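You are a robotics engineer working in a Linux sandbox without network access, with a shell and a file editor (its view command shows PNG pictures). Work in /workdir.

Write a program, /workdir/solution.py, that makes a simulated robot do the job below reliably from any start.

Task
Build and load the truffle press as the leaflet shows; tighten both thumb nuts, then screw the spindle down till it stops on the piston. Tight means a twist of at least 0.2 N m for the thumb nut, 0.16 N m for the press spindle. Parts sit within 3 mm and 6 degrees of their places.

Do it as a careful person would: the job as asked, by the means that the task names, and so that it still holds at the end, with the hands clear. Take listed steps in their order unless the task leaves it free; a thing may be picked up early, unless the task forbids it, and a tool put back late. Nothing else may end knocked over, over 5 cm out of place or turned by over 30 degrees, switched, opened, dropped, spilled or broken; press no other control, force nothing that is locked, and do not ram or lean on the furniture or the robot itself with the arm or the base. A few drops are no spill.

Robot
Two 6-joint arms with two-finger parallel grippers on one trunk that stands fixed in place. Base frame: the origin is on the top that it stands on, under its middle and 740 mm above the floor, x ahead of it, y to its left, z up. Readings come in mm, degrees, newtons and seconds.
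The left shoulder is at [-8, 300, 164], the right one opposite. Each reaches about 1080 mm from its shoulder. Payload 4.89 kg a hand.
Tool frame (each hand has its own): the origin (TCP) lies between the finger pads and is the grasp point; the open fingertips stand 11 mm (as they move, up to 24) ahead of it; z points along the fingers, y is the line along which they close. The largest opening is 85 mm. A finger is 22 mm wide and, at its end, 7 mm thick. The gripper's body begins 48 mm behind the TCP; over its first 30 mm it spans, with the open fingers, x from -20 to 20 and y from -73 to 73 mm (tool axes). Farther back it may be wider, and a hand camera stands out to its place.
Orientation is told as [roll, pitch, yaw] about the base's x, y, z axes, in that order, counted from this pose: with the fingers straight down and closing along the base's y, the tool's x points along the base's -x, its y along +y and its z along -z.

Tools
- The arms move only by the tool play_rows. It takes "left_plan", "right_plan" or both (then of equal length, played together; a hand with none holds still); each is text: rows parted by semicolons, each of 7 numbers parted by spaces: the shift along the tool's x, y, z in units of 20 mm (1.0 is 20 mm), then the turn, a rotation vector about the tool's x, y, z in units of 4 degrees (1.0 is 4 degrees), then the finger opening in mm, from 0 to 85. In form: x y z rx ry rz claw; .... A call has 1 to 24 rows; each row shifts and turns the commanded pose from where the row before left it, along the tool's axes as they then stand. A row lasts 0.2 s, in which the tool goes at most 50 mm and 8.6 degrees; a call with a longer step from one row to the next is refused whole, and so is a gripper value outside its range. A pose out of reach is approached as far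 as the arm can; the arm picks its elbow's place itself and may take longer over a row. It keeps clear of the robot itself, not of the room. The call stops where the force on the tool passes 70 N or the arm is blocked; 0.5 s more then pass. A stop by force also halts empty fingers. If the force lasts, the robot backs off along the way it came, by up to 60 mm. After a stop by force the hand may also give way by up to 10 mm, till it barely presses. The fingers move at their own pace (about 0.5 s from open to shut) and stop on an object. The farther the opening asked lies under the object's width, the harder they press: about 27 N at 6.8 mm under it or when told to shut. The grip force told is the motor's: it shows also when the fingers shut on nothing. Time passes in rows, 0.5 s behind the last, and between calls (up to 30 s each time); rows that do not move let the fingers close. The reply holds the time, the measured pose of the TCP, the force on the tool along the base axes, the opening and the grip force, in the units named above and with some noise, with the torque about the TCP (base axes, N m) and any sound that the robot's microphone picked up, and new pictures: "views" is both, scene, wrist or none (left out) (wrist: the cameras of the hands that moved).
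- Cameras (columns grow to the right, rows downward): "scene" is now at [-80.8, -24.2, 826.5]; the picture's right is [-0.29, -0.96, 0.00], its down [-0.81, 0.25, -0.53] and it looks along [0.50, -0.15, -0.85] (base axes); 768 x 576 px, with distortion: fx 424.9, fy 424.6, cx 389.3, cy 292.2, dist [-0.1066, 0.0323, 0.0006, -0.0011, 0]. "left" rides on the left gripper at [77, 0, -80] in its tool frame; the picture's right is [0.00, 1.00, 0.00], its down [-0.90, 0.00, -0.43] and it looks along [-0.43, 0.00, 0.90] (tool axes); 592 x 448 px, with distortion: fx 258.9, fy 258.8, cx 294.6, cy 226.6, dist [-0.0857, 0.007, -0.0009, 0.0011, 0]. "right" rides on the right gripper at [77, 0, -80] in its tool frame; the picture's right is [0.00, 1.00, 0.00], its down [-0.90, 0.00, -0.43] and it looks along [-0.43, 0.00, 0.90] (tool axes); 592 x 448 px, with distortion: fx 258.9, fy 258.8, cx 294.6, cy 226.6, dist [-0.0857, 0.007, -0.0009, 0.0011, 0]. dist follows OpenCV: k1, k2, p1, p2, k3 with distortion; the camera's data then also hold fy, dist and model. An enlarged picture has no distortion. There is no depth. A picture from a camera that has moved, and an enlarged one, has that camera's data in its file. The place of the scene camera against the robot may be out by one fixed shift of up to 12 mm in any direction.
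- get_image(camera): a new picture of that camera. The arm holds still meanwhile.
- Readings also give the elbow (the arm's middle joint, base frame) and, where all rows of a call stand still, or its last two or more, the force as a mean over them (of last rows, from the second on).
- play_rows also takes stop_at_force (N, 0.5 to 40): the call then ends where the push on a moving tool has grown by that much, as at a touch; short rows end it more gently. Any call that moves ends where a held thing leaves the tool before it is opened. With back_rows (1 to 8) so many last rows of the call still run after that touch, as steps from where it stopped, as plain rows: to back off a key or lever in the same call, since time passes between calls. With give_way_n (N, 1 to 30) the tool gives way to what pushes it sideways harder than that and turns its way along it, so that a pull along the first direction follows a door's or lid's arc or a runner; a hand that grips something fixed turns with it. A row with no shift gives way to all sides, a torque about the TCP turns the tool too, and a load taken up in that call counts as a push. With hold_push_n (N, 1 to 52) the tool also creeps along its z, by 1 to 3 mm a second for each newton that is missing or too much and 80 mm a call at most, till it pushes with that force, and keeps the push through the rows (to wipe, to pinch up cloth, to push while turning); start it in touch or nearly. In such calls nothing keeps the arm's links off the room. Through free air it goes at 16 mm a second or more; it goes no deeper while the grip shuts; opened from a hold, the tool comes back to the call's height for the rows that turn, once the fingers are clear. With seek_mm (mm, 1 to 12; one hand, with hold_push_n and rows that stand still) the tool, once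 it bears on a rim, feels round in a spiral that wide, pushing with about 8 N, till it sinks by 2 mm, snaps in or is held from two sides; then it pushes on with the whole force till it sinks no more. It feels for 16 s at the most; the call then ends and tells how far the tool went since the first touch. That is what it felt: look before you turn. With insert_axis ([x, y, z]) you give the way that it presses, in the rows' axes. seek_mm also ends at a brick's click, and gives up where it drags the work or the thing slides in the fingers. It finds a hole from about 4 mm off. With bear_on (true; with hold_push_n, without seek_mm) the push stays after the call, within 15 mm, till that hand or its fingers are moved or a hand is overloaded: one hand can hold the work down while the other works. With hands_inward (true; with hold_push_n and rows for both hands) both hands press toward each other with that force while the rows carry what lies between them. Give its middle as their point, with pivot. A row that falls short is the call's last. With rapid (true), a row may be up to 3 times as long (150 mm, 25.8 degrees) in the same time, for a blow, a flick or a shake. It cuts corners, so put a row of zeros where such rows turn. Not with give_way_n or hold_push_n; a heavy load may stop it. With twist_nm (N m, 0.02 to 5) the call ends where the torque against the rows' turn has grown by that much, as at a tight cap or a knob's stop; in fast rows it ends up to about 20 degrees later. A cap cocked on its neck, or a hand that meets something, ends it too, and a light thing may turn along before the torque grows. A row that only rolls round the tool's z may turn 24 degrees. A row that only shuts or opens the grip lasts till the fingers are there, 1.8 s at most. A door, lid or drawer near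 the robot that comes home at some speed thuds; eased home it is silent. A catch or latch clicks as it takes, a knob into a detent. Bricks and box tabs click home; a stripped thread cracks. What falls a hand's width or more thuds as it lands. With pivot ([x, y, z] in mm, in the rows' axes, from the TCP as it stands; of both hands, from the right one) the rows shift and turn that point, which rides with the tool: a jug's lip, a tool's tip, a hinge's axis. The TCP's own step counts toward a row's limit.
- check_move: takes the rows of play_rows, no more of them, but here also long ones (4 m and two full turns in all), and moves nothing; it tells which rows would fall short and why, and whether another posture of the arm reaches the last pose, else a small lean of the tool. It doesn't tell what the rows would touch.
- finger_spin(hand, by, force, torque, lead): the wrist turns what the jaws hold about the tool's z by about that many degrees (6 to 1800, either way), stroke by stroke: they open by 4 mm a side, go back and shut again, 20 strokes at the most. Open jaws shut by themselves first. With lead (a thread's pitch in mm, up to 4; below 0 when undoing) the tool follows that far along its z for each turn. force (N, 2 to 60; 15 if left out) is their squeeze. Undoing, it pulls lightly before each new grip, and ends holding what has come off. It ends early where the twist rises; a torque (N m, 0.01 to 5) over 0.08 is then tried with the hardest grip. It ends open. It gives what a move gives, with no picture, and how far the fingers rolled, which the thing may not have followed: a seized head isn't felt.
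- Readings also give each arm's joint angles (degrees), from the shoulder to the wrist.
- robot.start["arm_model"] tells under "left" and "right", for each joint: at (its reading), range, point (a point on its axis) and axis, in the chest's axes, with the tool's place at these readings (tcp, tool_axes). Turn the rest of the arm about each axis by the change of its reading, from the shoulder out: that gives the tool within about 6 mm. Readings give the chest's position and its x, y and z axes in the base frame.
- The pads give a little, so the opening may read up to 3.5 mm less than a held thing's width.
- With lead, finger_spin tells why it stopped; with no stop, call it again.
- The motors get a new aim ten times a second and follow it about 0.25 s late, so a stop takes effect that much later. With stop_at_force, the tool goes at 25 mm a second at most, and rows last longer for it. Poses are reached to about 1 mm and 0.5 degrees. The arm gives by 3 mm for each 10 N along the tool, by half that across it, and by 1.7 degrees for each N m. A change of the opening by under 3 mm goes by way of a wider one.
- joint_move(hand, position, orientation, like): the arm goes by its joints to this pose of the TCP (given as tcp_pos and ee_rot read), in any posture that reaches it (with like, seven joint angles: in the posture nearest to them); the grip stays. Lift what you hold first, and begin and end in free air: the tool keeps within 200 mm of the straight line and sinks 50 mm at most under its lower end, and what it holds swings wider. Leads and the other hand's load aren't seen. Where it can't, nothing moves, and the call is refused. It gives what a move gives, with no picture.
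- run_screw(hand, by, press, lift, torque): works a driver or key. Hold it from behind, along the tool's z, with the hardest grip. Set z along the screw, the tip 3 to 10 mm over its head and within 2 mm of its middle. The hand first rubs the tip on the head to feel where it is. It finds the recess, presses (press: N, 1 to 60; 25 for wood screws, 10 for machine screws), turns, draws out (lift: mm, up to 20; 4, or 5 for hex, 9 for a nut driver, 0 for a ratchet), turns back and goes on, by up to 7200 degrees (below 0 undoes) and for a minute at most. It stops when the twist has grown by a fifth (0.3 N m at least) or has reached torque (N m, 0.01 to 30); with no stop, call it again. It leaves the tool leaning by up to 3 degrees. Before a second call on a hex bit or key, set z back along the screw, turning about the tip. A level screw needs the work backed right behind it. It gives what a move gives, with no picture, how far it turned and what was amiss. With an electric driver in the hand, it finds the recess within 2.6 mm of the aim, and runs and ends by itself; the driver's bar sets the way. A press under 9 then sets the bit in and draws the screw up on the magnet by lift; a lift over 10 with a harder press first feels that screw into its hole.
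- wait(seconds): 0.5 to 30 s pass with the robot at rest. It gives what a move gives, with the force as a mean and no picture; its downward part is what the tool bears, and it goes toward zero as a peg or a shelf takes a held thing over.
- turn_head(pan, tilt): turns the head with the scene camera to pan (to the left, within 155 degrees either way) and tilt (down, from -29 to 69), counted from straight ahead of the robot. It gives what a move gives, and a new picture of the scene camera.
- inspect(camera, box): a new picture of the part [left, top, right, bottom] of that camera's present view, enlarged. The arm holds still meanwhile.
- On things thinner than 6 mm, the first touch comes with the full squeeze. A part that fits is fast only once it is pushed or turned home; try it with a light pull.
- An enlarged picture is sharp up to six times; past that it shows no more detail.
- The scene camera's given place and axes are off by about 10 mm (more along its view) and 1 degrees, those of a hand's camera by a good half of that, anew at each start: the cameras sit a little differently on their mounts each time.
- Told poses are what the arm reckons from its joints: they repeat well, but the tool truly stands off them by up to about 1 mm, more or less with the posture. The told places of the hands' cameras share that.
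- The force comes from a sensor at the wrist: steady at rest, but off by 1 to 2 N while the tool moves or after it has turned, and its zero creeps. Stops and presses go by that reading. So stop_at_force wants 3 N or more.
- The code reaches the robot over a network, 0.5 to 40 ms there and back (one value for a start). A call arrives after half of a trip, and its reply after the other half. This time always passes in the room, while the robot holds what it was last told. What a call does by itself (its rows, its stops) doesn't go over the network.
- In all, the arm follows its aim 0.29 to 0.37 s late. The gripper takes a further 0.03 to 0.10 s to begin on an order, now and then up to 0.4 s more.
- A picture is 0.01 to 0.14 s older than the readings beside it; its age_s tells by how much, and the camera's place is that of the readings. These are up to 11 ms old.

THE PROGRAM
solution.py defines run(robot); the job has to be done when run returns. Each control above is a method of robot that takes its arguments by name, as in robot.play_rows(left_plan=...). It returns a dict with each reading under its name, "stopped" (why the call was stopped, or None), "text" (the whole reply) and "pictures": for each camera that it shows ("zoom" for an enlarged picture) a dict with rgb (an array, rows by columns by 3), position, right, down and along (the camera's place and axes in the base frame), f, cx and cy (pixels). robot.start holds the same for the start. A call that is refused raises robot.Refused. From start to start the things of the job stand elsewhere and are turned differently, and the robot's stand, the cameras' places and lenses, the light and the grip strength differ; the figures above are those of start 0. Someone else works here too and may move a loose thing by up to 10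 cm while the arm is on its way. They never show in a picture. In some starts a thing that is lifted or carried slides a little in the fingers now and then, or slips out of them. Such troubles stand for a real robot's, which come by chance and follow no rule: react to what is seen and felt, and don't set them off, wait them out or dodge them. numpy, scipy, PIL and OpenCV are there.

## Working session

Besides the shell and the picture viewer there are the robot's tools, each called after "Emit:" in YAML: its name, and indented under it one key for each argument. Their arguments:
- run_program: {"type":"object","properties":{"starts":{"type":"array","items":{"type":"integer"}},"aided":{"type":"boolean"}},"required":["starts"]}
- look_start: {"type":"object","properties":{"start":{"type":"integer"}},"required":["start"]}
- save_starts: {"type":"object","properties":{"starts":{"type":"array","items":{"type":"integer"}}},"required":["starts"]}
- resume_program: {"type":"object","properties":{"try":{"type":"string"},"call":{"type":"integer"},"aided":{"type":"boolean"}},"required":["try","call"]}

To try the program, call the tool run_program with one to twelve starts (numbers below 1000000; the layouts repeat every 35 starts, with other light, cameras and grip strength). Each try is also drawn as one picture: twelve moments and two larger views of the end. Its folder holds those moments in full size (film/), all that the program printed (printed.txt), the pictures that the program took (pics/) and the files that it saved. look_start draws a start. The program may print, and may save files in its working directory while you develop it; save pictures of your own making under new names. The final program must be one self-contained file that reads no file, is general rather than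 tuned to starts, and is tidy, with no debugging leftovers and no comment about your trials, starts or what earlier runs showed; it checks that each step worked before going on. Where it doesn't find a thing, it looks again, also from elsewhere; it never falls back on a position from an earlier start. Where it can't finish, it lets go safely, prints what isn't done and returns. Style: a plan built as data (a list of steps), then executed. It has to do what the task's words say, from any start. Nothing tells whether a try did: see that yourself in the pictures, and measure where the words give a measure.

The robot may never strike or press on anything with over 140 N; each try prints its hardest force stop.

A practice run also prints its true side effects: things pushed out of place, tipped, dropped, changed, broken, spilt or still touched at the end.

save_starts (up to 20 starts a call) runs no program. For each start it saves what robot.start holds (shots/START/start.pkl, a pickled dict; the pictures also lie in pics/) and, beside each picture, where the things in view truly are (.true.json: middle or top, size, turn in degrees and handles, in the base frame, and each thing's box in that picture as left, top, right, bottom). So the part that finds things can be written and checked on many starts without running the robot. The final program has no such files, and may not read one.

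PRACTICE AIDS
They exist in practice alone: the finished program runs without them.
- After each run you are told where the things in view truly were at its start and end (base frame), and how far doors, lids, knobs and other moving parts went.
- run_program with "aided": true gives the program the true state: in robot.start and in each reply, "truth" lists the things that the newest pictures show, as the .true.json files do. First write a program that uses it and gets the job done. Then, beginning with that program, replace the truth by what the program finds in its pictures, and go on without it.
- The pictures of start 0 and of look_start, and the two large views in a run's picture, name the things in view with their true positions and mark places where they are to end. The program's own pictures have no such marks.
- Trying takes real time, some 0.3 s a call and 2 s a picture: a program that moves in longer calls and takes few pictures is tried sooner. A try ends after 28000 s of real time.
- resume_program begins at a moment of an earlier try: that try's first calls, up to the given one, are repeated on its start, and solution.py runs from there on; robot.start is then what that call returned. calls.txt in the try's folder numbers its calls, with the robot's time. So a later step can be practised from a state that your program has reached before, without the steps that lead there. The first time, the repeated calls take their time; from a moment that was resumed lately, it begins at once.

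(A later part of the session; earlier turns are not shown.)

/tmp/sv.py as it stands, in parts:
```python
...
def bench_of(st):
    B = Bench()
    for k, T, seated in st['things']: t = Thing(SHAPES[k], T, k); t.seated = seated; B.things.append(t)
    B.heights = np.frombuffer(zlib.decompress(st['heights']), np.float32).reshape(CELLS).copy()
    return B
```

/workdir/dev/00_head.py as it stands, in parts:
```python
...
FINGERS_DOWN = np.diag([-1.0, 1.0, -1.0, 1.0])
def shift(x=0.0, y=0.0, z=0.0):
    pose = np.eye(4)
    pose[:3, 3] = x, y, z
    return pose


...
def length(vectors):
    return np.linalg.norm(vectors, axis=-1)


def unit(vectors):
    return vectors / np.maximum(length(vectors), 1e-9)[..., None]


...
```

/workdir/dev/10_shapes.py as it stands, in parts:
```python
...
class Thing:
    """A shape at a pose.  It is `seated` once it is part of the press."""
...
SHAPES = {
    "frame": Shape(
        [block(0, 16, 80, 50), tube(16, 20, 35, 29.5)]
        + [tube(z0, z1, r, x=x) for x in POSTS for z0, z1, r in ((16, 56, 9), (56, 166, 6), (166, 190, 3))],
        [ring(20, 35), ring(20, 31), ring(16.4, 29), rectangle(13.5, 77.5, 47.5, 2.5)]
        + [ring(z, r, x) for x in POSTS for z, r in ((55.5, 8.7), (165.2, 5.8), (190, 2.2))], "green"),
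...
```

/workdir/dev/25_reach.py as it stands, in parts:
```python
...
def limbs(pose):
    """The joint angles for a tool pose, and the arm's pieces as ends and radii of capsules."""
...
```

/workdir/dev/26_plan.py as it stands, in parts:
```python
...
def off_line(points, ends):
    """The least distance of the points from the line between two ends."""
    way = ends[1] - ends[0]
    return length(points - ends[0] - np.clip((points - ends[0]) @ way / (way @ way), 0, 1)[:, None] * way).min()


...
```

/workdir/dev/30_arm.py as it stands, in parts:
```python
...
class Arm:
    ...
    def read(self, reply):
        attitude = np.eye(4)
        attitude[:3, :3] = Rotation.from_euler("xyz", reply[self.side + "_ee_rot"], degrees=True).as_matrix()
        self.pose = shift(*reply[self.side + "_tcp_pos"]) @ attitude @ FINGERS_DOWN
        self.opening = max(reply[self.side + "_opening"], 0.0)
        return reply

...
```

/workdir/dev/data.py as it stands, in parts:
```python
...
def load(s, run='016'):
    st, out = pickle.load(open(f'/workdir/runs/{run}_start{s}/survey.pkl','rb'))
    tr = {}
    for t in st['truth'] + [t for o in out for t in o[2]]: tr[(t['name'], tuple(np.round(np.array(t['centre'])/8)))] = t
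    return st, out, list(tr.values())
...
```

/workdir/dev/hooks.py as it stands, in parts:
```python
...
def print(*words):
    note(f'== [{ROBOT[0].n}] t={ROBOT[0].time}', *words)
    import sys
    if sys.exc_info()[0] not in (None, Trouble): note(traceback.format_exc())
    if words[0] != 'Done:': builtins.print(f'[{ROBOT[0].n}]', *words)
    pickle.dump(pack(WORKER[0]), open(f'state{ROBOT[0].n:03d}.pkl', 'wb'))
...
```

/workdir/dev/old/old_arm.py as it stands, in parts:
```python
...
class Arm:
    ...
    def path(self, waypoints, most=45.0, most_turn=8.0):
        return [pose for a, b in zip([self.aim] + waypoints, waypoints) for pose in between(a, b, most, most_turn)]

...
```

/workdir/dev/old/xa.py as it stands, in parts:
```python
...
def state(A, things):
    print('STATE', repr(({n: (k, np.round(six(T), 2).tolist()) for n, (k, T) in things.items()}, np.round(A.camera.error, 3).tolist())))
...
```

```bash
cd /workdir/dev; cat 40_job.py 90_run.py
```

```text
# ---------------------------------------------------------------- handling things

# Places for looking over the table, as swing of the arm, reach of the wrist and roll of the hand.
LOOKOUTS = ((-88, 205, -70), (-50, 400, -80), (-38, 390, -165), (-30, 190, -120), (-7, 375, -165),
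            (2, 230, 0), (20, 280, 110), (34, 520, 165), (31, 475, 60), (50, 355, 40))
MORE_LOOKOUTS = ((-120, 260, -60), (-75, 420, -150), (-20, 560, -120), (15, 600, -100), (55, 560, -150), (45, 640, 90))
LOOK_ROUND = ((220, -140), (220, -20), (220, 100), (420, 160), (420, 40), (420, -80))
LOOKOUT_HEIGHT = 330.0

# The share of a thing's edges that a close look must show: to settle it at once, and to count at all.
CLEAR_SIGHT, LEAST_SIGHT = 0.62, 0.33

# What a step may end with: a check that failed, or a picture that the sums can make nothing of.
MISHAPS = (Trouble, ValueError, IndexError, cv2.error)


class Handler:
    """The right arm, what it knows of the table, and what it holds."""

    def __init__(self, robot):
        self.robot, self.arm, self.bench = robot, Arm(robot, "right"), Bench()
        self.load = self.hold = None

    # -------- getting about

    def carried(self):
        """The load where the hand has it now."""
        return self.load.at(self.arm.pose @ self.hold.held)

    def travel(self, goal, opening=None, then=()):
        """Goes to that tool pose, if there is a clear way and the arm can go on from there; tells whether it went."""
        points = laden(self.hold, self.load) if self.load else gripper(round(max(opening, self.arm.opening))).skin
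        for rise, rest in itertools.islice(ways(self.bench, self.arm.aim, goal, points, self.bench.but(self.load)), 6):
            if self.arm.reaches(rise + rest + list(then)):
                if opening and abs(opening - self.arm.claw) > 1:
                    self.arm.follow(rise, rest=0)
                    self.arm.claw, rise = opening, []
                self.arm.follow(rise + rise[-1:] + rest)
                return True
        return False

    def withdraw(self, by):
        self.arm.move(backed(self.arm.aim, by), 12)

    # -------- looking

    def get_ready(self):
        """Takes the left arm out of the way, and sees roughly where the frame is before the right one swings."""
        left = Arm(self.robot, "left")
        left.move(raised(left.aim, 340), rest=1)
        left.move(shift(380, 400, 340) @ FINGERS_DOWN, rest=0)
        picture = left.ask("get_image", camera="scene")["pictures"]["scene"]
        survey = Survey([View(picture, Camera(picture, np.eye(4)), np.eye(4))])
        self.bench.things = [Thing(Shape([tube(0, 190, 80)]), survey.likely("frame", 0, 1)[0][1].pose)]

    def look_from(self, lookouts):
        """Pictures from those of the lookouts that the arm can get to, beginning at the nearer end."""
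        return [self.arm.look() for swing, reach, roll in lookouts[::1 if posture(self.arm.aim)[0] < 0 else -1]
                if self.travel(tool_pose([swing, reach, LOOKOUT_HEIGHT, 0, 90, roll]), 85)]

    def survey(self):
        """Looks over the whole table; from more places if the frame bars the arm's swing, or if a part is missing."""
        views = self.look_from(LOOKOUTS)
        if len(views) < 7:
            views = self.look_from([(posture(self.arm.aim)[0], reach, roll) for reach, roll in LOOK_ROUND]) or views
            if not views:
                raise Trouble("there is no way to look over the table")
            if not self.arm.camera.calibrated:
                self.bench.calibrate_by_frame(views)
            views += self.look_from(LOOKOUTS)
        self.bench.take_in(views)
        if any(map(self.bench.missing, GRIPS)):
            self.bench.take_in(views + self.look_from(MORE_LOOKOUTS))

    def measure(self, thing, leeways, others, about=None, either_way_up=False):
        """The thing's pose from a close look; each further leeway is tried only if the one before doesn't do."""
        view, best = self.arm.zoom(thing.skin, max(leeways[0][:3]) + 4), Fit(thing.pose, LEAST_SIGHT - 0.05, [])
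        for leeway in leeways:
            found = locate(view, thing, leeway, others, about)
            best = found if found.support > best.support + 0.05 else best
            if best.support > CLEAR_SIGHT:
                break
        if either_way_up:
            found = locate(view, turned_over(thing), leeways[0], others, about)
            best = found if found.support > max(best.support + 0.03, CLEAR_SIGHT) else best
        if not best.marks:
            self.bench.doubted_things.append(thing.at(thing.pose))
            raise Trouble(f"the {thing.kind} is not where it should be")
        return best.pose

    def measure_resting(self, thing):
        yaw = 6 * (thing.kind in LONG)
        if on_its_side(thing):
            return self.measure(thing, [(8, 1.5, 10, 14, 8, 0)], self.bench.but(thing), thing.pose @ thing.shape.belly)
        top = thing.pose @ shift(z=thing.shape.height * standing(thing))
        leeways = [(10, 10, 0, 0, 0, yaw)] + [(4, 4, 5, 12, 12, yaw / 4)] * (not thing.seated)
        return self.measure(thing, leeways, self.bench.but(thing), top, not thing.seated and 180 in KINDS[thing.kind][2])

    def measure_load(self):
        """Sees how the load truly sits between the pads."""
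        yaw = 6 * (self.load.kind in LONG)
        pose = self.measure(self.carried(), [(6, 1.5, 8, 1.5, 10, yaw), (14, 1.5, 14, 1.5, 24, yaw)], [], self.arm.pose)
        self.hold = self.hold._replace(held=inverse(self.arm.pose) @ pose)

    def felt_height(self, thing, foot):
        """Feels with the shut fingertips how much higher the thing stands than with its foot at that height."""
        on_top = shift(0, thing.shape.bore + 1 if thing.shape.bore > 7 else 0, thing.shape.height + tip_ahead(0) + 2)
        grasp = self.hover(grasps(self.bench, thing, [(0.0, Hold(0, inverse(on_top @ FINGERS_DOWN), 0.0))]), 22)
        if not grasp:
            raise Trouble(f"the {thing.kind} can't be felt for")
        level = foot + thing.shape.height + tip_ahead(0)
        self.arm.grip(0)
        self.arm.feel(shift(z=level - 8 - self.arm.aim[2, 3]) @ self.arm.aim, 2.5, 4)
        height = self.arm.pose[2, 3] - level
        self.withdraw(30)
        return height

    # -------- taking and putting down

    def hover(self, options, height):
        """Goes that far short of the first of these grasps that the arm can get to, and returns it."""
        for grasp in options[:16]:
            if self.travel(backed(grasp.tool, height), grasp.opening) and self.arm.can_move(grasp.tool):
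                return grasp
        return None

    def grip(self, thing, options):
        """Shuts the fingers on the thing by one of these grasps, and returns its hold."""
        grasp = self.hover(options, HOVER)
        if not grasp:
            return None
        pose = self.measure_resting(thing)
        tool, thing.pose = pose @ inverse(thing.pose) @ grasp.tool, pose
        if length(difference(grasp.tool, tool)[3:]) > 90:
            return None
        if pose_cost(self.bench, tool, grasp.opening, thing) == np.inf or not self.arm.can_move(tool):
            self.bench.shunned_poses.append(tool)
            return None
        over = thing.skin[:, 2].max() + 12 - hand(tool, grasp.opening).skin[:, 2].min()
        self.arm.move(backed(tool, min(over, HOVER)), 22, rest=1)
        if self.arm.feel(tool, 4, 6):
            if self.arm.pose[2, 3] - tool[2, 3] > 4:
                raise Trouble(f"something is in the way of the fingers at the {thing.kind}")
            self.withdraw(1.5)
        self.arm.grip(0)
        if abs(self.arm.opening - grasp.hold.width) > 3.5:
            self.arm.grip(grasp.opening)
            raise Trouble(f"the fingers missed the {thing.kind}")
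        return grasp.hold

    def take(self, thing, options):
        self.hold = self.grip(thing, options)
        self.load = thing if self.hold else None
        if self.load and under_shoulder(self.arm.aim):
            self.withdraw(HOVER)
        return bool(self.load)

    def bring(self, goals, height, last_resorts=()):
        """Takes the load to that height over the best of the goals (cost, pose); tells which it was."""
        for goal in [pose for _, pose in ranked_goals(self.bench, self.load, self.hold, goals)[:8]] + list(last_resorts):
            tool = goal @ inverse(self.hold.held)
            if self.travel(backed(tool, height), then=[tool]):
                return goal
        raise Trouble(f"there is no way to bring the {self.load.kind} there")

    def let_go(self):
        thing, self.load = self.load, None
        self.arm.grip(release_opening(self.hold))
        self.withdraw(45)
        return thing

    def set_down(self):
        """Puts the load on a free spot of the table, or else back where it was."""
        goal = self.bring(table_goals(self.bench.gaps(self.load), self.load, self.hold), HOVER, [self.load.pose])
        tool = goal @ inverse(self.hold.held)
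        if not self.arm.feel(backed(tool, 15), 5, 8):
            self.arm.feel(shift(z=-8 * (self.load.at(goal).skin[:, 2].min() < 4)) @ tool, 2.5, 4)
        if self.arm.pose[2, 3] - tool[2, 3] > 16:
            self.bench.block(self.load.at(goal))
            raise Trouble(f"something is under the {self.load.kind}")
        thing = self.let_go()
        thing.pose = goal
        # What was let go askew has to be found again; the barrel lies still, and no picture would tell its ends apart.
        if lean(goal) > 3 and not (thing.kind == "barrel" and lean(goal) > 85):
            self.survey()

    def shift_aside(self, thing):
        """Moves a thing to where it is easier to grip, and turns it towards the upright; tells whether it could."""
        gaps = self.bench.gaps(thing)
        if not self.take(thing, carries(self.bench, thing, any_holds(thing), lambda hold: table_goals(gaps, thing, hold))):
            return False
        self.set_down()
        return True

    def make_way(self, thing):
        """Shifts one of the parts that keep the hand from this thing."""
        if not any(map(self.shift_aside, blockers(self.bench, thing, any_holds(thing)))):
            raise Trouble(f"the hand can't get at the {thing.kind}")

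    def fetch(self, kind, goals):
        """Picks up such a part so that it can go to one of the goals."""
        def take_as_it_lies(thing, dearest):
            options = carries(self.bench, thing, working_holds(thing), lambda hold: goals)
            return self.take(thing, [grasp for grasp in options if grasp.cost < dearest + 30 * (kind == "spindle")])
        for patience in (12, 40, np.inf, np.inf):
            loose = self.bench.find(kind, False)
            if not loose:
                raise Trouble(f"the {kind} is not to be seen")
            if any(take_as_it_lies(thing, patience) for thing in loose):
                return
            if not self.shift_aside(loose[0]):
                if any(take_as_it_lies(thing, np.inf) for thing in loose):
                    return
                self.make_way(loose[0])
        raise Trouble(f"the {kind} can't be gripped as it must be")

    # -------- getting out of trouble

    def free_hand(self):
        if self.arm.opening < 2:
            self.load = None
        if self.load:
            self.set_down()
        elif self.arm.pose[2, 3] < LOOKOUT_HEIGHT and self.arm.can_move(backed(self.arm.aim, HOVER)):
            self.withdraw(HOVER)

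    def lower_here(self):
        """The last resort with a load: straight down till something bears it."""
        if self.load:
            self.arm.feel(shift(z=-self.carried().skin[:, 2].min() - 5) @ self.arm.aim, 5, 5)
            self.let_go()

    def attempt(self, action, details):
        """Does a step; after any trouble it frees the hand, looks over the table again and tries anew."""
        for failures in range(8):
            try:
                if failures:
                    self.free_hand()
                    self.survey()
                return action(self, *details)
            except MISHAPS as trouble:
                reason = str(trouble)
                print("Trouble:", reason)
                self.bench.shunned_poses.append(self.arm.aim)
        raise Trouble(reason)

    def stand_clear(self):
        """Leaves the hand empty and well above everything."""
        for action in (self.free_hand, self.lower_here, lambda: self.arm.move(raised(self.arm.aim, 400), 25)):
            try:
                action()
            except MISHAPS as trouble:
                print("Trouble:", trouble)


# ---------------------------------------------------------------- building the press

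# Where a part goes: the part that guides it, its place along the line of the posts, and the heights of its foot:
# where it enters, where it is let go, how much higher than that is still in, where it then rests, and where it ends.
Seat = namedtuple("Seat", "kind guide x entry release slack rest end")

OVER_PRESS = 207.0


class Builder(Handler):
    """The steps of the job."""

    unsure_seat = None

    def place_frame(self):
        """Moves the frame if it stands where the hand can't come down on it; what lies in its way goes first."""
        for _ in range(8):
            self.bench.kept_clear = []
            if in_reach(self.bench.frame.pose):
                return
            self.bench.kept_clear, parts = frame_path(self.bench)
            if not parts:
                self.carry_frame(self.bench.kept_clear)
            elif not any(map(self.shift_aside, parts)):
                self.make_way(parts[0])
        raise Trouble("the frame can't be brought within reach")

    def carry_frame(self, path):
        """Lifts the frame by a post, just off the table, and takes it slowly along that path."""
        frame = self.bench.frame
        options = [grasp for grasp in grasps(self.bench, frame, any_holds(frame)) if can_lead(self.bench, grasp, path)]
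        self.hold = self.grip(frame, options)
        if not self.hold:
            return self.make_way(frame)
        try:
            if not self.arm.feel(shift(z=20) @ self.arm.aim, 2.5, 30):
                self.arm.feel(shift(z=20) @ path[-1].pose @ inverse(self.hold.held), 5, 12)
            self.arm.feel(shift(z=-28) @ self.arm.aim, 2.5, 12)
        finally:
            self.arm.grip(release_opening(self.hold) + 12)
        self.withdraw(HOVER)
        self.bench.set_frame(path[-1].pose)
        return self.survey()

    def seat_pose(self, seat, height):
        return self.bench.frame.pose @ shift(seat.x, 0, height)

    def occupant(self, seat):
        """The part that is known to be in that seat, or None."""
        place = origin(self.seat_pose(seat, seat.rest))
        return next((thing for thing in self.bench.find(seat.kind, True) if length(origin(thing.pose) - place) < 25), None)

    def measure_press(self, kind):
        """Sees where that part of the press truly is."""
        thing = self.bench.find(kind, True)[0]
        others = [other for other in self.bench.press if other is not thing] + ([self.carried()] if self.load else [])
        pose = self.measure(thing, [(10, 10, 0, 0, 0, 6 * (kind in LONG))], others)
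        self.bench.set_frame(pose @ inverse(thing.pose) @ self.bench.frame.pose)

    def insert(self, seat):
        """Fetches a part, lines it up over its seat and lowers it in."""
        goals = [(0, self.seat_pose(seat, seat.release) @ turn(z=spin))
                 for spin in range(0, 360, 180 if seat.kind in LONG else 10)]
        self.fetch(seat.kind, goals)
        goal = inverse(self.bench.frame.pose) @ self.bring(goals, OVER_PRESS - seat.release)
        for _ in range(3):
            self.measure_load()
            self.measure_press(seat.guide)
            part = self.bench.frame.pose @ goal
            if seat.kind not in LONG:
                part = part @ turn(z=heading(inverse(part) @ self.carried().pose))
            tool = part @ inverse(self.hold.held)
            if room(tool, gripper(round(self.hold.width)).skin, self.bench.but(self.load)) < -3:
                raise Trouble(f"the {seat.kind} has slid too far in the fingers")
            self.arm.move(shift(z=OVER_PRESS - seat.release) @ tool, 4, rest=1)
            if self.feed(tool, seat):
                return
            self.arm.move(shift(z=OVER_PRESS - seat.release) @ tool, 8)
        raise Trouble(f"the {seat.kind} does not go in")

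    def feed(self, tool, seat):
        """Lowers the load to that tool pose, feeling round where it catches; tells whether it got there."""
        entry = shift(z=seat.entry - seat.release + 4) @ tool
        if self.arm.feel(entry, 5, 10) and self.arm.pose[2, 3] > entry[2, 3] + 2:
            return False
        self.arm.settle(entry)
        for seeks in range(3):
            if seeks:
                self.arm.seek()
            self.arm.feel(shift(z=min(tool[2, 3] - 4 - self.arm.aim[2, 3], 0)) @ self.arm.aim, 1.8, 8)
            if self.arm.pose[2, 3] - tool[2, 3] < seat.slack:
                return True
        return False

    def sits(self, thing, seat, low, high):
        """Looks where the part is.  It counts as seated if its foot is between those heights of the seat."""
        expected = thing.at(self.seat_pose(seat, (low + high) / 2))
        leeways = [(3, 3, 6 + (high - low) / 2, 1.5, 1.5, 0), (5, 5, 14, 8, 8, 0)]
        thing.pose = self.measure(expected, leeways, [other for other in self.bench.press if other is not thing])
        goal = self.seat_pose(seat, np.clip(thing.pose[2, 3], low, high))
        off = difference(goal @ thing.shape.belly, thing.pose @ thing.shape.belly)
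        thing.seated = length(off[:2]) < 5 and abs(off[2]) < 6 and length(off[3:]) < 5
        if thing.seated:
            thing.pose = goal
        return thing.seated

    def look_in_seat(self, seat):
        """Looks and feels anew what the seat holds; a part that is there but sits askew counts as loose."""
        self.bench.things = self.bench.but(self.occupant(seat))
        thing = Thing(SHAPES[seat.kind], self.seat_pose(seat, seat.release), seat.kind)
        self.bench.things.insert(0, thing)
        if not self.hover(grasps(self.bench, thing, upright_holds(seat.kind)), 50):
            raise Trouble("there is no way to look into the press")
        try:
            there = not self.sits(thing, seat, seat.end, seat.rest) or self.felt_height(thing, seat.end) > -3.5
        except Trouble:
            there = False
        if not there:
            self.bench.things.remove(thing)

    def put_in(self, seat):
        if seat is self.unsure_seat or self.bench.missing(seat.kind):
            self.look_in_seat(seat)
        if not self.occupant(seat):
            self.insert(seat)
            self.unsure_seat = seat
            if not self.sits(self.let_go(), seat, seat.rest, seat.rest):
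                raise Trouble(f"the {seat.kind} does not sit right")
        self.unsure_seat = None

    def screw_home(self, seat, pitch, torque):
        """Turns the part from above till it is tight, proves the twist with a slow turn, and feels how far down it is."""
        if seat is self.unsure_seat:
            self.put_in(seat)
        thing, self.unsure_seat = self.occupant(seat), seat
        if not self.grip(thing, grasps(self.bench, thing, upright_holds(seat.kind))):
            raise Trouble(f"the {seat.kind} can't be gripped from above")
        tight = False
        for _ in range(6):
            turned, risen = self.arm.spin(900, pitch, torque)
            thing.pose = shift(z=-min(pitch * turned / 360, thing.pose[2, 3] - seat.end)) @ thing.pose
            if risen:
                self.arm.grip(0)
                tight = self.arm.meets_twist(torque)
            if tight:
                break
        self.arm.grip(GRIPS[seat.kind][0] + 14)
        self.withdraw(45)
        if not tight:
            raise Trouble(f"the {seat.kind} does not get tight")
        if abs(self.felt_height(thing, seat.end)) > 2.7:
            raise Trouble(f"the {seat.kind} has not gone all the way down")
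        thing.pose, self.unsure_seat = self.seat_pose(seat, seat.end), None


# ---------------------------------------------------------------- the plan

NUTS = [Seat("nut", "crossbar", x, 190, 185.4, 2.6, 185.4, 180) for x in POSTS]
SPINDLE = Seat("spindle", "crossbar", 0, 180, 173, 3.5, 173, 158)

# Each step: what it brings about, how it is done, and with what.  A thread is given by its pitch and a twist in N m.
PLAN = [
    ("left hand out of the way", Builder.get_ready),
    ("parts found", Builder.survey),
    ("frame within reach", Builder.place_frame),
    ("catch cup in the ring", Builder.put_in, Seat("cup", "frame", 0, 20, 16, 2, 16, 16)),
    ("die holder over the posts", Builder.put_in, Seat("holder", "frame", 0, 166, 56, 3, 56, 56)),
    ("die in its holder", Builder.put_in, Seat("die", "holder", 0, 74, 68.5, 1.5, 60, 60)),
    ("barrel on the die", Builder.put_in, Seat("barrel", "holder", 0, 76, 64, 3, 64, 64)),
    ("paste roll in the barrel", Builder.put_in, Seat("roll", "barrel", 0, 144, 105, 10, 76, 76)),
    ("piston on the roll", Builder.put_in, Seat("piston", "barrel", 0, 144, 134, 4, 134, 134)),
    ("crossbar on the posts", Builder.put_in, Seat("crossbar", "frame", 0, 190, 166, 3, 166, 166)),
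    ("first thumb nut on its stud", Builder.put_in, NUTS[0]),
    ("first thumb nut tight", Builder.screw_home, NUTS[0], 0.8, 0.3),
    ("second thumb nut on its stud", Builder.put_in, NUTS[1]),
    ("second thumb nut tight", Builder.screw_home, NUTS[1], 0.8, 0.3),
    ("spindle in the crossbar", Builder.put_in, SPINDLE),
    ("spindle down on the piston", Builder.screw_home, SPINDLE, 3, 0.25),
]


def run(robot):
    builder = Builder(robot)
    for done, (name, action, *details) in enumerate(PLAN):
        try:
            builder.attempt(action, details)
        except Trouble as trouble:
            print(f"Giving up, as {trouble}. Not done:", "; ".join(name for name, *_ in PLAN[done:]))
            break
        print("Done:", name)
    builder.stand_clear()
```

```bash
cd /workdir/dev; cat x.sh; echo ----; cat hooks.py 2>/dev/null; ls; echo ---; cat e20.py; cat drops.sh l.sh; cat /tmp/core.py /tmp/sv.py /tmp/show.py; ls /tmp/*.py | head -100
```

```text
#!/bin/bash
# development build: program + logging hooks + given files; STATE=path embeds a saved state for resume_program
cd /workdir; cat dev/[0-9]*.py dev/dbg.py dev/hooks.py "$@" > solution.py
[ -n "$STATE" ] && echo "STATE = '$(base64 -w0 $STATE)'" >> solution.py
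python3 -m py_compile solution.py
----
# ---- development hooks: log every call and every fit, save the state after each step
ROBOT = [None]
def truth_of(thing):
    T = [t for t in ROBOT[0].truth if t['name'] == TRUE[thing.kind]]
    if not T: return ''
    t = min(T, key=lambda t: length(thing.middle - t['centre']))
    return f"err {thing.middle - t['centre']} true tilt {t['tilt']} yaw {t['yaw']}"
def keep_view(v):
    return dict(png=cv2.imencode('.png', v.rgb)[1], pic={'f': v.focal[0], 'fy': v.focal[1], 'cx': v.centre[0], 'cy': v.centre[1], 'dist': v.distortion}, tool=v.in_the_way[0].pose, opening=WORKER[0].arm.opening,
                mount=v.camera.mount, error=v.camera.error.copy())
_locate = locate
def locate(view, thing, leeway, others=(), about=None):
    f = _locate(view, thing, leeway, others, about); t = thing.at(f.pose); inhand = about is WORKER[0].arm.pose
    note(f"   FIT[{ROBOT[0].n}] {thing.kind}{' inhand' if inhand else ''} s{f.support:.2f} d{difference(thing.pose, f.pose) if not inhand else difference(about, f.pose @ inverse(thing.pose) @ about)} at {six(f.pose)}", truth_of(t))
    draw(view, [t], f'v{ROBOT[0].n:03d}_{thing.kind}.jpg')
    with open('fits.pkl', 'ab') as out:
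        pickle.dump(dict(n=ROBOT[0].n, view=keep_view(view), kind=thing.kind, pose=thing.pose, leeway=leeway, others=[(o.kind, o.pose) for o in others], about=about, inhand=inhand, found=f.pose, support=f.support,
                         truth=[q for q in ROBOT[0].truth if q['name'] == TRUE[thing.kind]]), out)
    return f
_take_in = Bench.take_in
def take_in(self, views, *a):
    t0 = time.process_time()
    pickle.dump([({'rgb': v.rgb, 'f': v.focal[0], 'fy': v.focal[1], 'cx': v.centre[0], 'cy': v.centre[1], 'dist': v.distortion}, v.in_the_way[0].pose) for v in views] + [pack(WORKER[0])], open(f'survey{ROBOT[0].n:03d}.pkl', 'wb'))
    _take_in(self, views, *a)
    note(f'   SURVEY[{ROBOT[0].n}] {len(views)} views {time.process_time() - t0:.0f}s cam', views[0].camera.error, '; '.join(f"{t.kind} {np.round(t.middle).astype(int)}" + (f' t{lean(t.pose):.0f}' if lean(t.pose) > 2 else '') for t in self.things if not t.seated or t.kind == 'frame'))
Bench.take_in = take_in
def pack(w):
    return dict(things=[(t.kind, t.pose, t.seated) for t in w.bench.things], heights=zlib.compress(w.bench.heights.tobytes()), error=w.arm.camera.error, mount=w.arm.camera.mount,
                calibrated=w.arm.camera.calibrated, aim=w.arm.aim, claw=w.arm.claw, n=ROBOT[0].n)
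def unpack(w, st):
    w.bench.things = []
    for k, T, seated in st['things']: t = Thing(SHAPES[k], T, k); t.seated = seated; w.bench.things.append(t)
    w.bench.heights = np.frombuffer(zlib.decompress(st['heights']), np.float32).reshape(CELLS).copy()
    w.arm.camera.error, w.arm.camera.calibrated, w.arm.aim, w.arm.claw = st['error'], st['calibrated'], st['aim'], st['claw']
WORKER = [None]
_init = Builder.__init__
def init(self, robot):
    _init(self, robot); WORKER[0] = self
Builder.__init__ = init
import builtins
def print(*words):
    note(f'== [{ROBOT[0].n}] t={ROBOT[0].time}', *words)
    import sys
    if sys.exc_info()[0] not in (None, Trouble): note(traceback.format_exc())
    if words[0] != 'Done:': builtins.print(f'[{ROBOT[0].n}]', *words)
    pickle.dump(pack(WORKER[0]), open(f'state{ROBOT[0].n:03d}.pkl', 'wb'))
_run = run
def run(robot):
    ROBOT[0] = robot = Logged(robot)
    try: (work if 'work' in globals() else _run)(robot)
    except Exception:
        note(traceback.format_exc()); builtins.print(traceback.format_exc()[-150:])
    builtins.print('cpu %.0f' % time.process_time(), 'steps', sum('Done:' in l for l in LOG))
def go_on(w, first):
    for name, action, *details in PLAN[first:]:
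        w.attempt(action, details); print('Done:', name)
    w.stand_clear()
def tr(*kinds):
    for t in ROBOT[0].truth:
        if t['name'] in [TRUE[k] for k in kinds]: note('   TRUTH', t['name'], t['centre'], t['yaw'], t['tilt'])
def resumed(robot):
    st = pickle.loads(base64.b64decode(STATE))
    robot.start = {**robot.start, 'pictures': robot.get_image(camera='right')['pictures']}; robot.n = st['n'] + 1
    w = Builder(robot); unpack(w, st)
    return w
00_head.py
10_shapes.py
20_vision.py
22_survey.py
24_bench.py
25_reach.py
26_plan.py
30_arm.py
40_job.py
90_run.py
core.py
data.py
dbg.py
drops.sh
e20.py
e21.py
e22.py
ed.py
fl.py
hooks.py
l.sh
mont.py
old
p.sh
sky.py
x.sh
---
# drop test: every part is first dropped askew from a few cm, then the ordinary recovery has to cope
DROPPED = set()
_insert, _rest_tilts = Builder.insert, rest_tilts
def mess(w, kind, rng):
    thing = w.bench.find(kind, False)[0]; gaps = w.bench.gaps(thing)
    goals = lambda hold: [(c, shift(z=35) @ p) for c, p in table_goals(gaps, thing, hold)]
    first = {'barrel': 75, 'roll': 75, 'spindle': rng.choice([77, 140])}.get(kind) or rng.choice([80, 100, 120])
    try:
        for tilt in (first, 80, 60):
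            globals()['rest_tilts'] = lambda t: (tilt,)
            if w.take(thing, carries(w.bench, thing, any_holds(thing), goals)): break
        else: return
        goal = w.bring(goals(w.hold), 30)
    except Trouble:
        globals()['rest_tilts'] = _rest_tilts; raise
    finally: globals()['rest_tilts'] = _rest_tilts
    w.load = None; w.arm.grip(85); w.arm.play([w.arm.aim] * 5); w.arm.look()
    note('   DROPPED', kind, tilt, origin(goal)); tr(kind)
    raise Trouble('test drop of ' + kind)
def insert(self, seat):
    if (seat.kind, seat.x) not in DROPPED:
        DROPPED.add((seat.kind, seat.x))
        mess(self, seat.kind, np.random.default_rng(int(abs(self.robot.start['right_tcp_pos'][0]) * 10) + len(DROPPED)))
    return _insert(self, seat)
Builder.insert = insert
def work(robot):
    if abs(robot.start['right_joint angles'][0] + 75.2) < 0.05: Builder.insert = _insert
    else: PLAN[:] = [s for s in PLAN if s[1] is not Builder.screw_home]
    _run(robot)
_survey = Builder.survey
def survey(self):
    _survey(self)
    for t in self.bench.loose_parts:
        if lean(t.pose) > 5 and not (t.kind == 'spindle' and lean(t.pose) < 90): note('   LYING', t.kind, np.round(t.middle), round(lean(t.pose)), truth_of(t))
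Builder.survey = survey
#!/bin/bash
grep -E "DROPPED|TRUTH|LYING" /workdir/runs/$1/log.txt | sed 's/  */ /g' | cut -c1-130 | awk '/DROPPED/{printf "\n%s %s |", $2,$3} /TRUTH/{printf " true %s", $NF} /LYING/{printf " ; saw %s", $0}' | sed 's/LYING//g; s/err \[[^]]*\]//g; s/ yaw [-0-9.]*//g; s/  */ /g; s/true tilt/tt/g' | cut -c1-${2:-330}; echo
#!/bin/bash
# compact log: dev/l.sh RUN_startS [width]
sed 's/stopped in row/SIR/; s/the commanded pose now lies.*//; s/the twist at the wrist rose to the torque asked for/TORQUE/; s/(right hand)//; s/  */ /g' /workdir/runs/$1/log.txt | cut -c1-${2:-260}
import glob, pickle
for f in sorted(glob.glob('/workdir/dev/[0-9]*.py')): exec(compile(open(f).read(), f, 'exec'))
exec(open('/workdir/dev/dbg.py').read())
exec(open('/tmp/core.py').read())
cv2.setNumThreads(1)
def load_survey(path):
    d = pickle.load(open(path, 'rb')); st = d[-1]
    cam = Camera.__new__(Camera); cam.mount, cam.error, cam.calibrated = st['mount'], st['error'].copy(), st['calibrated']
    return cam, [View(p, cam, T, [hand(T, 85)]) for p, T in d[:-1]], st
def bench_of(st):
    B = Bench()
    for k, T, seated in st['things']: t = Thing(SHAPES[k], T, k); t.seated = seated; B.things.append(t)
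    B.heights = np.frombuffer(zlib.decompress(st['heights']), np.float32).reshape(CELLS).copy()
    return B
exec(open('/tmp/fl.py').read())
def show(run, n, flip=False, size=500, dots=True, k=-1):
    f = [f for f in load_fits(f'runs/{run}/fits.pkl') if f['n']==n][k]
    v = mkview(f['view']); t = Thing(SHAPES[f['kind']], f['found'], f['kind'])
    others = [Thing(SHAPES[k], T, k) for k, T in f['others'] if k]
    px = v.project(t.skin); lo, hi = px.min(0), px.max(0); c=(lo+hi)/2; h=(hi-lo).max()/2*1.2; k=size/2/h
    M = np.array([[k,0,size/2-c[0]*k],[0,k,size/2-c[1]*k]])
    im = cv2.warpAffine(v.rgb, M, (size,size), flags=cv2.INTER_CUBIC)
    for u in v.project(apply(t.pose, outline(v,t,others)[0])) if dots else ():
        cv2.circle(im, tuple(int(round(x*16)) for x in M@np.r_[u,1]), 20, (255,0,255), -1, cv2.LINE_AA, 4)
    cv2.putText(im, f"{run} {n} {f['kind']} s{f['support']:.2f} {[q['tilt'] for q in f['truth']]}", (4,14), 0, 0.45, (255,255,0), 1)
    return im
def sheet(ims, cols=3):
    ims = ims + [ims[0]*0]*(-len(ims)%cols)
    cv2.imwrite('/tmp/a.png', np.vstack([np.hstack(ims[i:i+cols]) for i in range(0,len(ims),cols)])[..., ::-1])
/tmp/cal.py
/tmp/core.py
/tmp/cov.py
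/tmp/data.py
/tmp/e.py
/tmp/fl.py
/tmp/fr.py
/tmp/ls.py
/tmp/ortho.py
/tmp/s1.py
/tmp/s2.py
/tmp/s3.py
/tmp/s4.py
/tmp/s5.py
/tmp/s6.py
/tmp/s7.py
/tmp/s8.py
/tmp/s9.py
/tmp/show.py
/tmp/sv.py
/tmp/t1.py
/tmp/t10.py
/tmp/t11.py
/tmp/t12.py
/tmp/t13.py
/tmp/t14.py
/tmp/t15.py
/tmp/t16.py
/tmp/t2.py
/tmp/t3.py
/tmp/t4.py
/tmp/t40.py
/tmp/t41.py
/tmp/t42.py
/tmp/t43.py
/tmp/t44.py
/tmp/t5.py
/tmp/t50.py
/tmp/t51.py
/tmp/t52.py
/tmp/t53.py
/tmp/t54.py
/tmp/t55.py
/tmp/t56.py
/tmp/t57.py
/tmp/t58.py
/tmp/t6.py
/tmp/t60.py
/tmp/t61.py
/tmp/t62.py
/tmp/t63.py
/tmp/t64.py
/tmp/t65.py
/tmp/t66.py
/tmp/t67.py
/tmp/t68.py
/tmp/t7.py
/tmp/t8.py
/tmp/t9.py
```

```bash
cd /workdir; cat > dev/build.sh <<'EOF'
#!/bin/bash
# the finished program
cd /workdir; cat dev/[0-9]*.py > solution.py; python3 -m py_compile solution.py
EOF
chmod +x dev/build.sh; dev/build.sh; mkdir -p dev/old/c8; cp dev/[0-9]*.py dev/old/c8/; cat dev/dbg.py | head -70; dev/l.sh 032_start4 200 | grep -nE "^ ?\[?1(5[6-9]|6[0-4])" | head -20; ls runs/032_start4/*.pkl | tr '\n' ' '
```

```text
# ---- development only
import pickle, time, os, traceback, base64, zlib
np.set_printoptions(precision=2, suppress=True, linewidth=170)
LOG = []
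def note(*words):
    LOG.append(' '.join(str(w) for w in words))
    with open('log.txt', 'a') as f: f.write(LOG[-1] + '\n')
class Logged:
    def __init__(s, robot, n=0):
        s._r = robot; s.start = robot.start; s.Refused = robot.Refused; s.n = n; s.truth = []; s.time = 0
    def __getattr__(s, name):
        def call(**kw):
            r = getattr(s._r, name)(**kw); s.n += 1; s.truth = r.get('truth') or s.truth
            if 'right_tcp_pos' in r:
                s.time = r['time']; s.last = r
                h = 'left' if 'left_plan' in kw else 'right'
                extra = [l for l in r['text'].split('\n') if not l.startswith(('left_', 'right_', 'time', 'chest', 'head', 'right joints', 'left joints'))]
                extra = ' | '.join(extra).replace('the force on the tool changed by as much as was asked', 'TOUCH')
                opts = {k: (np.round(v, 2).tolist() if isinstance(v, list) else v) for k, v in kw.items() if not k.endswith('_plan') and k != 'hand'}
                n = kw.get(h + '_plan', '').count(';') + 1
                note(f"  [{s.n}] {r['time']} {name[:6]}{n} {opts or ''} {r[h+'_tcp_pos']} {r[h+'_ee_rot']} F{r[h+'_contact_force']} M{r[h+'_moment']} o{r[h+'_opening']} g{r[h+'_grip_force']}".replace(', ', ' '), extra)
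            elif name == 'check_move' and 'short' in r['text']: note(f'  [{s.n}] check', r['text'][:150])
            return r
        return call
def draw(view, things, name=None):
    im = view.rgb.copy()
    for t in things:
        P, _ = outline(view, t)
        for u in view.project(apply(t.pose, P)):
            cv2.circle(im, tuple(int(round(c * 16)) for c in u), 12, (255, 0, 255), -1, cv2.LINE_AA, 4)
    if name: cv2.imwrite(name, im[..., ::-1])
    return im
def six(T):
    return np.r_[T[:3, 3], Rotation.from_matrix(T[:3, :3]).as_euler('xyz', degrees=True)]
TRUE = {'frame': 'press frame', 'cup': 'catch cup', 'holder': 'die holder', 'die': 'brass die', 'barrel': 'press barrel', 'roll': 'chilled paste roll', 'piston': 'press piston',
        'crossbar': 'press crossbar', 'nut': 'thumb nut', 'spindle': 'press spindle', 'stand': 'spindle holder'}
def true_pose(t, kind):
    T = shift(*t['centre']) @ turn(z=t['yaw'])
    if kind == 'spindle': T = T @ turn(x=t['tilt'])
    return T @ shift(*-SHAPES[kind].middle)
94: [156] 347.2 play_r18 [279.8 -50.1 97.7] [0.0 -40.0 141.4] F[-3.1 1.9 0.2] M[-0.16 -0.34 -0.05] o85.2 g0.1 
97: [160] 349.4 play_r4 [279.9 -50.4 45.2] [0.0 -40.0 141.3] F[-3.1 1.6 1.0] M[-0.17 -0.41 -0.05] o85.2 g0.1 
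98: [161] 351.4 play_r7 {'stop_at_force': 6} [282.4 -50.1 26.2] [-0.6 -39.6 141.7] F[-0.4 -0.3 -0.3] M[0.05 -0.02 -0.05] o85.2 g0.1 the right forearm leant on something, up to 60 N | hardest press of bas
99: [162] 353.1 play_r2 [281.9 -50.1 26.4] [-0.7 -39.7 141.6] F[3.6 1.1 9.9] M[0.09 0.0 -0.06] o61.9 g37.5 the right forearm leant on something, up to 68 N | hardest press of base, trunk or arm so far: 6
100: [163] check right hand would fall short: row 23, 24 (row 23: the arm would meet the robot's body; short by 51.0 mm and 0.0 degrees; another posture of the arm rea
101: [164] check right hand would fall short: row 23, 24 (row 23: the arm would meet the robot's body; short by 54.0 mm and 0.0 degrees; another posture of the arm rea
runs/032_start4/fits.pkl runs/032_start4/state003.pkl runs/032_start4/state034.pkl runs/032_start4/state042.pkl runs/032_start4/state100.pkl runs/032_start4/state1030.pkl runs/032_start4/state1061.pkl runs/032_start4/state1094.pkl runs/032_start4/state1125.pkl runs/032_start4/state115.pkl runs/032_start4/state1156.pkl runs/032_start4/state1187.pkl runs/032_start4/state233.pkl runs/032_start4/state249.pkl runs/032_start4/state306.pkl runs/032_start4/state321.pkl runs/032_start4/state421.pkl runs/032_start4/state491.pkl runs/032_start4/state505.pkl runs/032_start4/state606.pkl runs/032_start4/state620.pkl runs/032_start4/state723.pkl runs/032_start4/state738.pkl runs/032_start4/state804.pkl runs/032_start4/state820.pkl runs/032_start4/state875.pkl runs/032_start4/state895.pkl runs/032_start4/state949.pkl runs/032_start4/state964.pkl runs/032_start4/state997.pkl runs/032_start4/survey034.pkl runs/032_start4/survey077.pkl runs/032_start4/survey1030.pkl runs/032_start4/survey1061.pkl runs/032_start4/survey1094.pkl runs/032_start4/survey1125.pkl runs/032_start4/survey1156.pkl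 runs/032_start4/survey1187.pkl runs/032_start4/survey149.pkl runs/032_start4/survey213.pkl runs/032_start4/survey283.pkl runs/032_start4/survey355.pkl runs/032_start4/survey402.pkl runs/032_start4/survey455.pkl runs/032_start4/survey538.pkl runs/032_start4/survey586.pkl runs/032_start4/survey653.pkl runs/032_start4/survey701.pkl runs/032_start4/survey771.pkl runs/032_start4/survey854.pkl runs/032_start4/survey928.pkl runs/032_start4/survey997.pkl 
```

```bash
cd /workdir; cat > /tmp/t70.py <<'EOF'
exec(open('/tmp/sv.py').read())
st = pickle.load(open('runs/032_start4/state233.pkl','rb')); B = bench_of(st)
def tp(p, r):
    a = np.eye(4); a[:3,:3] = Rotation.from_euler('xyz', r, degrees=True).as_matrix(); return shift(*p) @ a @ FINGERS_DOWN
for T in (tp([279.9,-50.4,45.2],[0,-40,141.3]), tp([282.4,-50.1,26.2],[-0.6,-39.6,141.7])):
    j, ends = limbs(T); print(j)
    fr = B.frame; sk = fr.skin
    side = unit(ends[4,1]-ends[4,0]); w = ends[4,0]; fore = unit(ends[3,1]-ends[3,0])
    for i in range(3,7):
        way = ends[i,1]-ends[i,0]; t = np.clip((sk-ends[i,0])@way/(way@way),0,1); d = length(sk-ends[i,0]-t[:,None]*way); k = d.argmin()
        p = sk[k]-w
        print(i, d[k], t[k], sk[k], 'along fore', p@fore, 'side', p@side, 'perp', p@np.cross(fore,side))
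    print(fore, side, w)
EOF
python3 /tmp/t70.py; dev/l.sh 032_start4 400 | sed -n 98,99p
```

```text
[  20.72   11.47  130.95  119.3    56.4  -127.65]
3 84.75069196450777 1.0 [ 387.09 -308.15  190.  ] along fore 76.64075529598392 side -11.086069661309098 perp -31.33318528860849
4 83.53726601466292 0.0 [ 387.09 -308.15  190.  ] along fore 76.64075529598392 side -11.086069661309098 perp -31.33318528860849
5 67.16364151606821 0.897994222069208 [ 389.36 -201.13  190.  ] along fore 101.02263193845023 side 88.20987544397157 perp 0.3502390376956511
6 66.37467857971947 0.25489452822355463 [ 389.36 -201.13  190.  ] along fore 101.02263193845023 side 88.20987544397157 perp 0.3502390376956511
[ 0.57  0.22 -0.79] [-0.35  0.94  0.  ] [ 362.68 -305.53  269.85]
[  20.68   14.23  131.77  123.49   56.52 -127.65]
3 67.18347148428046 1.0 [ 387.09 -308.15  190.  ] along fore 62.760871835417184 side -10.893006076341026 perp -15.954063453850319
4 65.66670964507318 0.0 [ 387.09 -308.15  190.  ] along fore 62.760871835417184 side -10.893006076341026 perp -15.954063453850319
5 56.05842500558514 0.8297493769952256 [ 389.36 -201.13  190.  ] along fore 85.08272315450131 side 88.42526266813557 perp 17.14603393707324
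6 59.34251164777585 0.142367719235169 [ 389.36 -201.13  190.  ] along fore 85.08272315450131 side 88.42526266813557 perp 17.14603393707324
[ 0.52  0.2  -0.83] [-0.35  0.94  0.  ] [ 362.79 -305.68  250.95]
 [161] 351.4 play_r7 {'stop_at_force': 6} [282.4 -50.1 26.2] [-0.6 -39.6 141.7] F[-0.4 -0.3 -0.3] M[0.05 -0.02 -0.05] o85.2 g0.1 the right forearm leant on something, up to 60 N | hardest press of base, trunk or arm so far: 60 N
 [162] 353.1 play_r2 [281.9 -50.1 26.4] [-0.7 -39.7 141.6] F[3.6 1.1 9.9] M[0.09 0.0 -0.06] o61.9 g37.5 the right forearm leant on something, up to 68 N | hardest press of base, trunk or arm so far: 67 N
```

```bash
cd /workdir; dev/l.sh 032_start4 330 | grep -E "SURVEY\[(149|213|077)"; dev/l.sh 032_start4 200 | grep -E "FIT\[[0-9]+\] frame" | head -5; python3 - <<'EOF'
import json,glob
for f in glob.glob('/workdir/shots/4/pics/*scene*.true.json'):
    d=json.load(open(f)); d = d if isinstance(d,list) else d.get('things',d)
    for t in d: print({k:t[k] for k in t if k in('name','centre','size','yaw','top')})
EOF
ls runs/032_start4/film | head -20; ls runs/032_start4/pics | sed -n 20,50p | tr '\n' ' '
```

```text
 SURVEY[149] 10 views 15s cam [ 1.21 1.03 -3.68 -0.39 0.03 -0.08] frame [ 390 -255 95]; piston [ 495 -233 12]; stand [ 460 -425 20]; barrel [ 495 -347 40]; die [225 -66 8]; crossbar [ 408 -493 7]; roll [610 -13 30]; nut [ 399 -435 8]; nut [ 345 -367 8]; holder [277 -47 9]; spindle [ 279 -419 17] t78
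 SURVEY[213] 10 views 15s cam [ 1.21 1.03 -3.68 -0.39 0.03 -0.08] frame [ 390 -255 95]; piston [ 495 -233 12]; holder [ 214 -167 9]; stand [ 460 -425 20]; barrel [ 494 -347 40]; die [223 -67 8]; crossbar [ 408 -493 7]; roll [611 -12 29]; nut [ 399 -435 8]; nut [ 345 -367 8]; spindle [ 279 -419 17] t78
 FIT[90] frame s0.88 d[-0.23 0.09 0. 0. 0. 0.08] at [ 389.83 -255.27 0. 0. 0. 90.03] err [-0.17 -0.27 0. ] true tilt 0 yaw -90.0
 FIT[225] frame s0.77 d[-0.96 0.22 0. 0. 0. 0.18] at [ 389.74 -256.13 0. 0. 0. 90.39] err [-0.26 -1.13 0. ] true tilt 0 yaw -90.0
 FIT[798] frame s0.73 d[-0.69 0.57 0. 0. 0. -0.03] at [ 389.41 -255.43 0. 0. 0. 90.28] err [-0.59 -0.43 0. ] true tilt 0 yaw -90.0
{'name': 'press frame', 'centre': [390.0, -255.0, 95.0], 'size': [160.0, 100.0, 190.0], 'yaw': -90.0}
{'name': 'catch cup', 'centre': [235.0, -204.0, 13.0], 'size': [56.0, 56.0, 26.0], 'yaw': -156.0}
{'name': 'die holder', 'centre': [380.0, -91.0, 9.0], 'size': [128.0, 62.0, 18.0], 'yaw': 10.0}
{'name': 'brass die', 'centre': [224.0, -65.0, 8.0], 'size': [50.0, 50.0, 16.0], 'yaw': 106.0}
{'name': 'press barrel', 'centre': [495.0, -346.0, 40.0], 'size': [50.0, 50.0, 80.0], 'yaw': -49.0}
{'name': 'chilled paste roll', 'centre': [610.0, -11.0, 29.0], 'size': [38.0, 38.0, 58.0], 'yaw': -107.0}
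{'name': 'press piston', 'centre': [495.0, -232.0, 12.0], 'size': [41.0, 41.0, 24.0], 'yaw': -102.0}
{'name': 'press crossbar', 'centre': [409.0, -493.0, 7.0], 'size': [128.0, 30.0, 14.0], 'yaw': -4.0}
{'name': 'thumb nut', 'centre': [399.0, -434.0, 8.0], 'size': [28.0, 28.0, 16.0], 'yaw': 101.0}
{'name': 'thumb nut', 'centre': [345.0, -367.0, 8.0], 'size': [28.0, 28.0, 16.0], 'yaw': 104.0}
{'name': 'press spindle', 'centre': [279.0, -417.0, 16.0], 'size': [48.0, 48.0, 94.0], 'yaw': 164.0}
{'name': 'fountain auger', 'centre': [450.0, 35.0, 88.0], 'size': [24.0, 24.0, 160.0], 'yaw': -90.0}
{'name': 'small white board', 'centre': [523.0, -70.0, 2.0], 'size': [75.0, 75.0, 4.0], 'yaw': -90.0}
{'name': 'auger holder', 'centre': [450.0, 35.0, 30.0], 'size': [52.0, 52.0, 60.0], 'yaw': -90.0}
{'name': 'leaflet', 'centre': [697.0, -267.0, 133.0], 'size': [420.0, 193.0, 265.0], 'yaw': -89.0}
{'name': 'fountain tower', 'centre': [428.0, 135.0, 70.0], 'size': [70.0, 63.0, 140.0], 'yaw': -90.0}
00_0s.png
01_34s.png
02_118s.png
03_179s.png
04_305s.png
05_464s.png
06_719s.png
07_993s.png
08_1225s.png
09_1435s.png
10_1766s.png
11_2057s.png
026_right.png 030_right.json 030_right.png 033_right.json 033_right.png 037_right.json 037_right.png 040_right.json 040_right.png 047_zoom.json 047_zoom.png 059_right.json 059_right.png 062_right.json 062_right.png 066_right.json 066_right.png 069_right.json 069_right.png 073_right.json 073_right.png 078_right.json 078_right.png 081_right.json 081_right.png 084_right.json 084_right.png 088_right.json 088_right.png 092_right.json 092_right.png 
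```

```bash
cd /workdir; cat > /tmp/t71.py <<'EOF'
exec(open('/tmp/sv.py').read())
import re, glob
def tp(p, r):
    a = np.eye(4); a[:3,:3] = Rotation.from_euler('xyz', r, degrees=True).as_matrix(); return shift(*p) @ a @ FINGERS_DOWN
rows=[]
for d in sorted(glob.glob('runs/02[3-9]_*')+glob.glob('runs/03*')):
    sts = sorted(glob.glob(d+'/state*.pkl'), key=lambda f:int(re.findall(r'state(\d+)',f)[0]))
    if len(sts)<5 or not os.path.exists(d+'/log.txt'): continue
    st = pickle.load(open(sts[4],'rb')); fr=[Thing(SHAPES[k],T,k) for k,T,s in st['things'] if k=='frame']
    if not fr: continue
    sk = fr[0].skin; sk = sk[sk[:,2]>150]
    for l in open(d+'/log.txt'):
        m = re.match(r'\s+\[(\d+)\] [\d.]+ play_r\d+ (?:\{.*?\})? ?\[([^\]]+)\] \[([^\]]+)\]', l)
        if not m or int(m[1])<st['n']: continue
        T = tp([float(x) for x in m[2].split()], [float(x) for x in m[3].split()])
        ends = limbs(T)[1]
        rows.append((d[5:], int(m[1]), 'leant' in l, [off_line(sk, ends[i]) for i in range(2,7)]))
    
D = np.array([r[3] for r in rows])
for i in range(5):
    print('limb', i+2, [(rows[k][0], rows[k][1], rows[k][2], round(D[k,i])) for k in np.argsort(D[:,i])[:7]])
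print([r for r in rows if r[2]])
EOF
python3 /tmp/t71.py; grep -l leant runs/*/log.txt
```

```text
limb 2 [('025_start1', 551, False, 89), ('025_start1', 602, False, 90), ('025_start1', 683, False, 90), ('025_start1', 643, False, 90), ('025_start1', 571, False, 93), ('025_start1', 568, False, 93), ('025_start1', 569, False, 93)]
limb 3 [('031_start13', 867, False, 67), ('031_start13', 866, False, 67), ('032_start4', 161, True, 67), ('032_start4', 162, True, 67), ('031_start0', 750, False, 71), ('031_start0', 751, False, 71), ('031_start0', 1114, False, 72)]
limb 4 [('031_start19', 168, False, 51), ('031_start19', 167, False, 51), ('032_start4', 368, False, 60), ('032_start4', 369, False, 60), ('031_start19', 166, False, 60), ('031_start13', 867, False, 62), ('031_start13', 866, False, 62)]
limb 5 [('032_start4', 162, True, 55), ('032_start4', 161, True, 55), ('032_start4', 554, False, 62), ('032_start4', 551, False, 65), ('032_start4', 550, False, 65), ('032_start4', 549, False, 65), ('023_start3', 341, False, 66)]
limb 6 [('031_start4', 259, False, 47), ('031_start4', 258, False, 47), ('031_start4', 255, False, 47), ('031_start4', 257, False, 47), ('032_start19', 245, False, 47), ('032_start19', 247, False, 47), ('031_start4', 256, False, 47)]
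[('023_start15', 350, True, [np.float64(200.94856285653083), np.float64(274.3547041892988), np.float64(255.79586210181384), np.float64(254.66137809011715), np.float64(168.23793587372427)]), ('025_start1', 646, True, [np.float64(116.35863148823285), np.float64(296.90044458724), np.float64(296.71737470560515), np.float64(279.02781258920743), np.float64(174.52970769957463)]), ('025_start1', 648, True, [np.float64(117.8782148004659), np.float64(295.9923525928269), np.float64(295.82134540477375), np.float64(277.8543985911064), np.float64(173.32224506198395)]), ('025_start1', 649, True, [np.float64(117.71483462389733), np.float64(295.9714735126173), np.float64(295.8204549578394), np.float64(278.5584031229198), np.float64(173.96363335097527)]), ('025_start1', 650, True, [np.float64(118.03381684896472), np.float64(336.13812390412335), np.float64(338.3215679735713), np.float64(313.7951144624428), np.float64(210.72562043276446)]), ('030_start17', 195, True, [np.float64(390.6931982008313), np.float64(282.4397070409787), np.float64(278.5228795697122), np.float64(363.86782341410867), np.float64(290.7741911766573)]), ('032_start4', 161, True, [np.float64(360.40074236391416), np.float64(66.97995730948165), np.float64(65.55508681696509), np.float64(55.3686679927608), np.float64(58.46813330338449)]), ('032_start4', 162, True, [np.float64(360.40760429018695), np.float64(67.11734410128742), np.float64(65.73549804222758), np.float64(54.768415096693026), np.float64(57.6473647383145)]), ('032_start4', 176, True, [np.float64(310.72115588213904), np.float64(274.0464419512295), np.float64(237.50784610089136), np.float64(147.31568821106526), np.float64(127.74152297847948)])]
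runs/019_start1/log.txt
runs/023_start1/log.txt
runs/023_start15/log.txt
runs/024_start1/log.txt
runs/025_start1/log.txt
runs/030_start17/log.txt
runs/032_start4/log.txt
```

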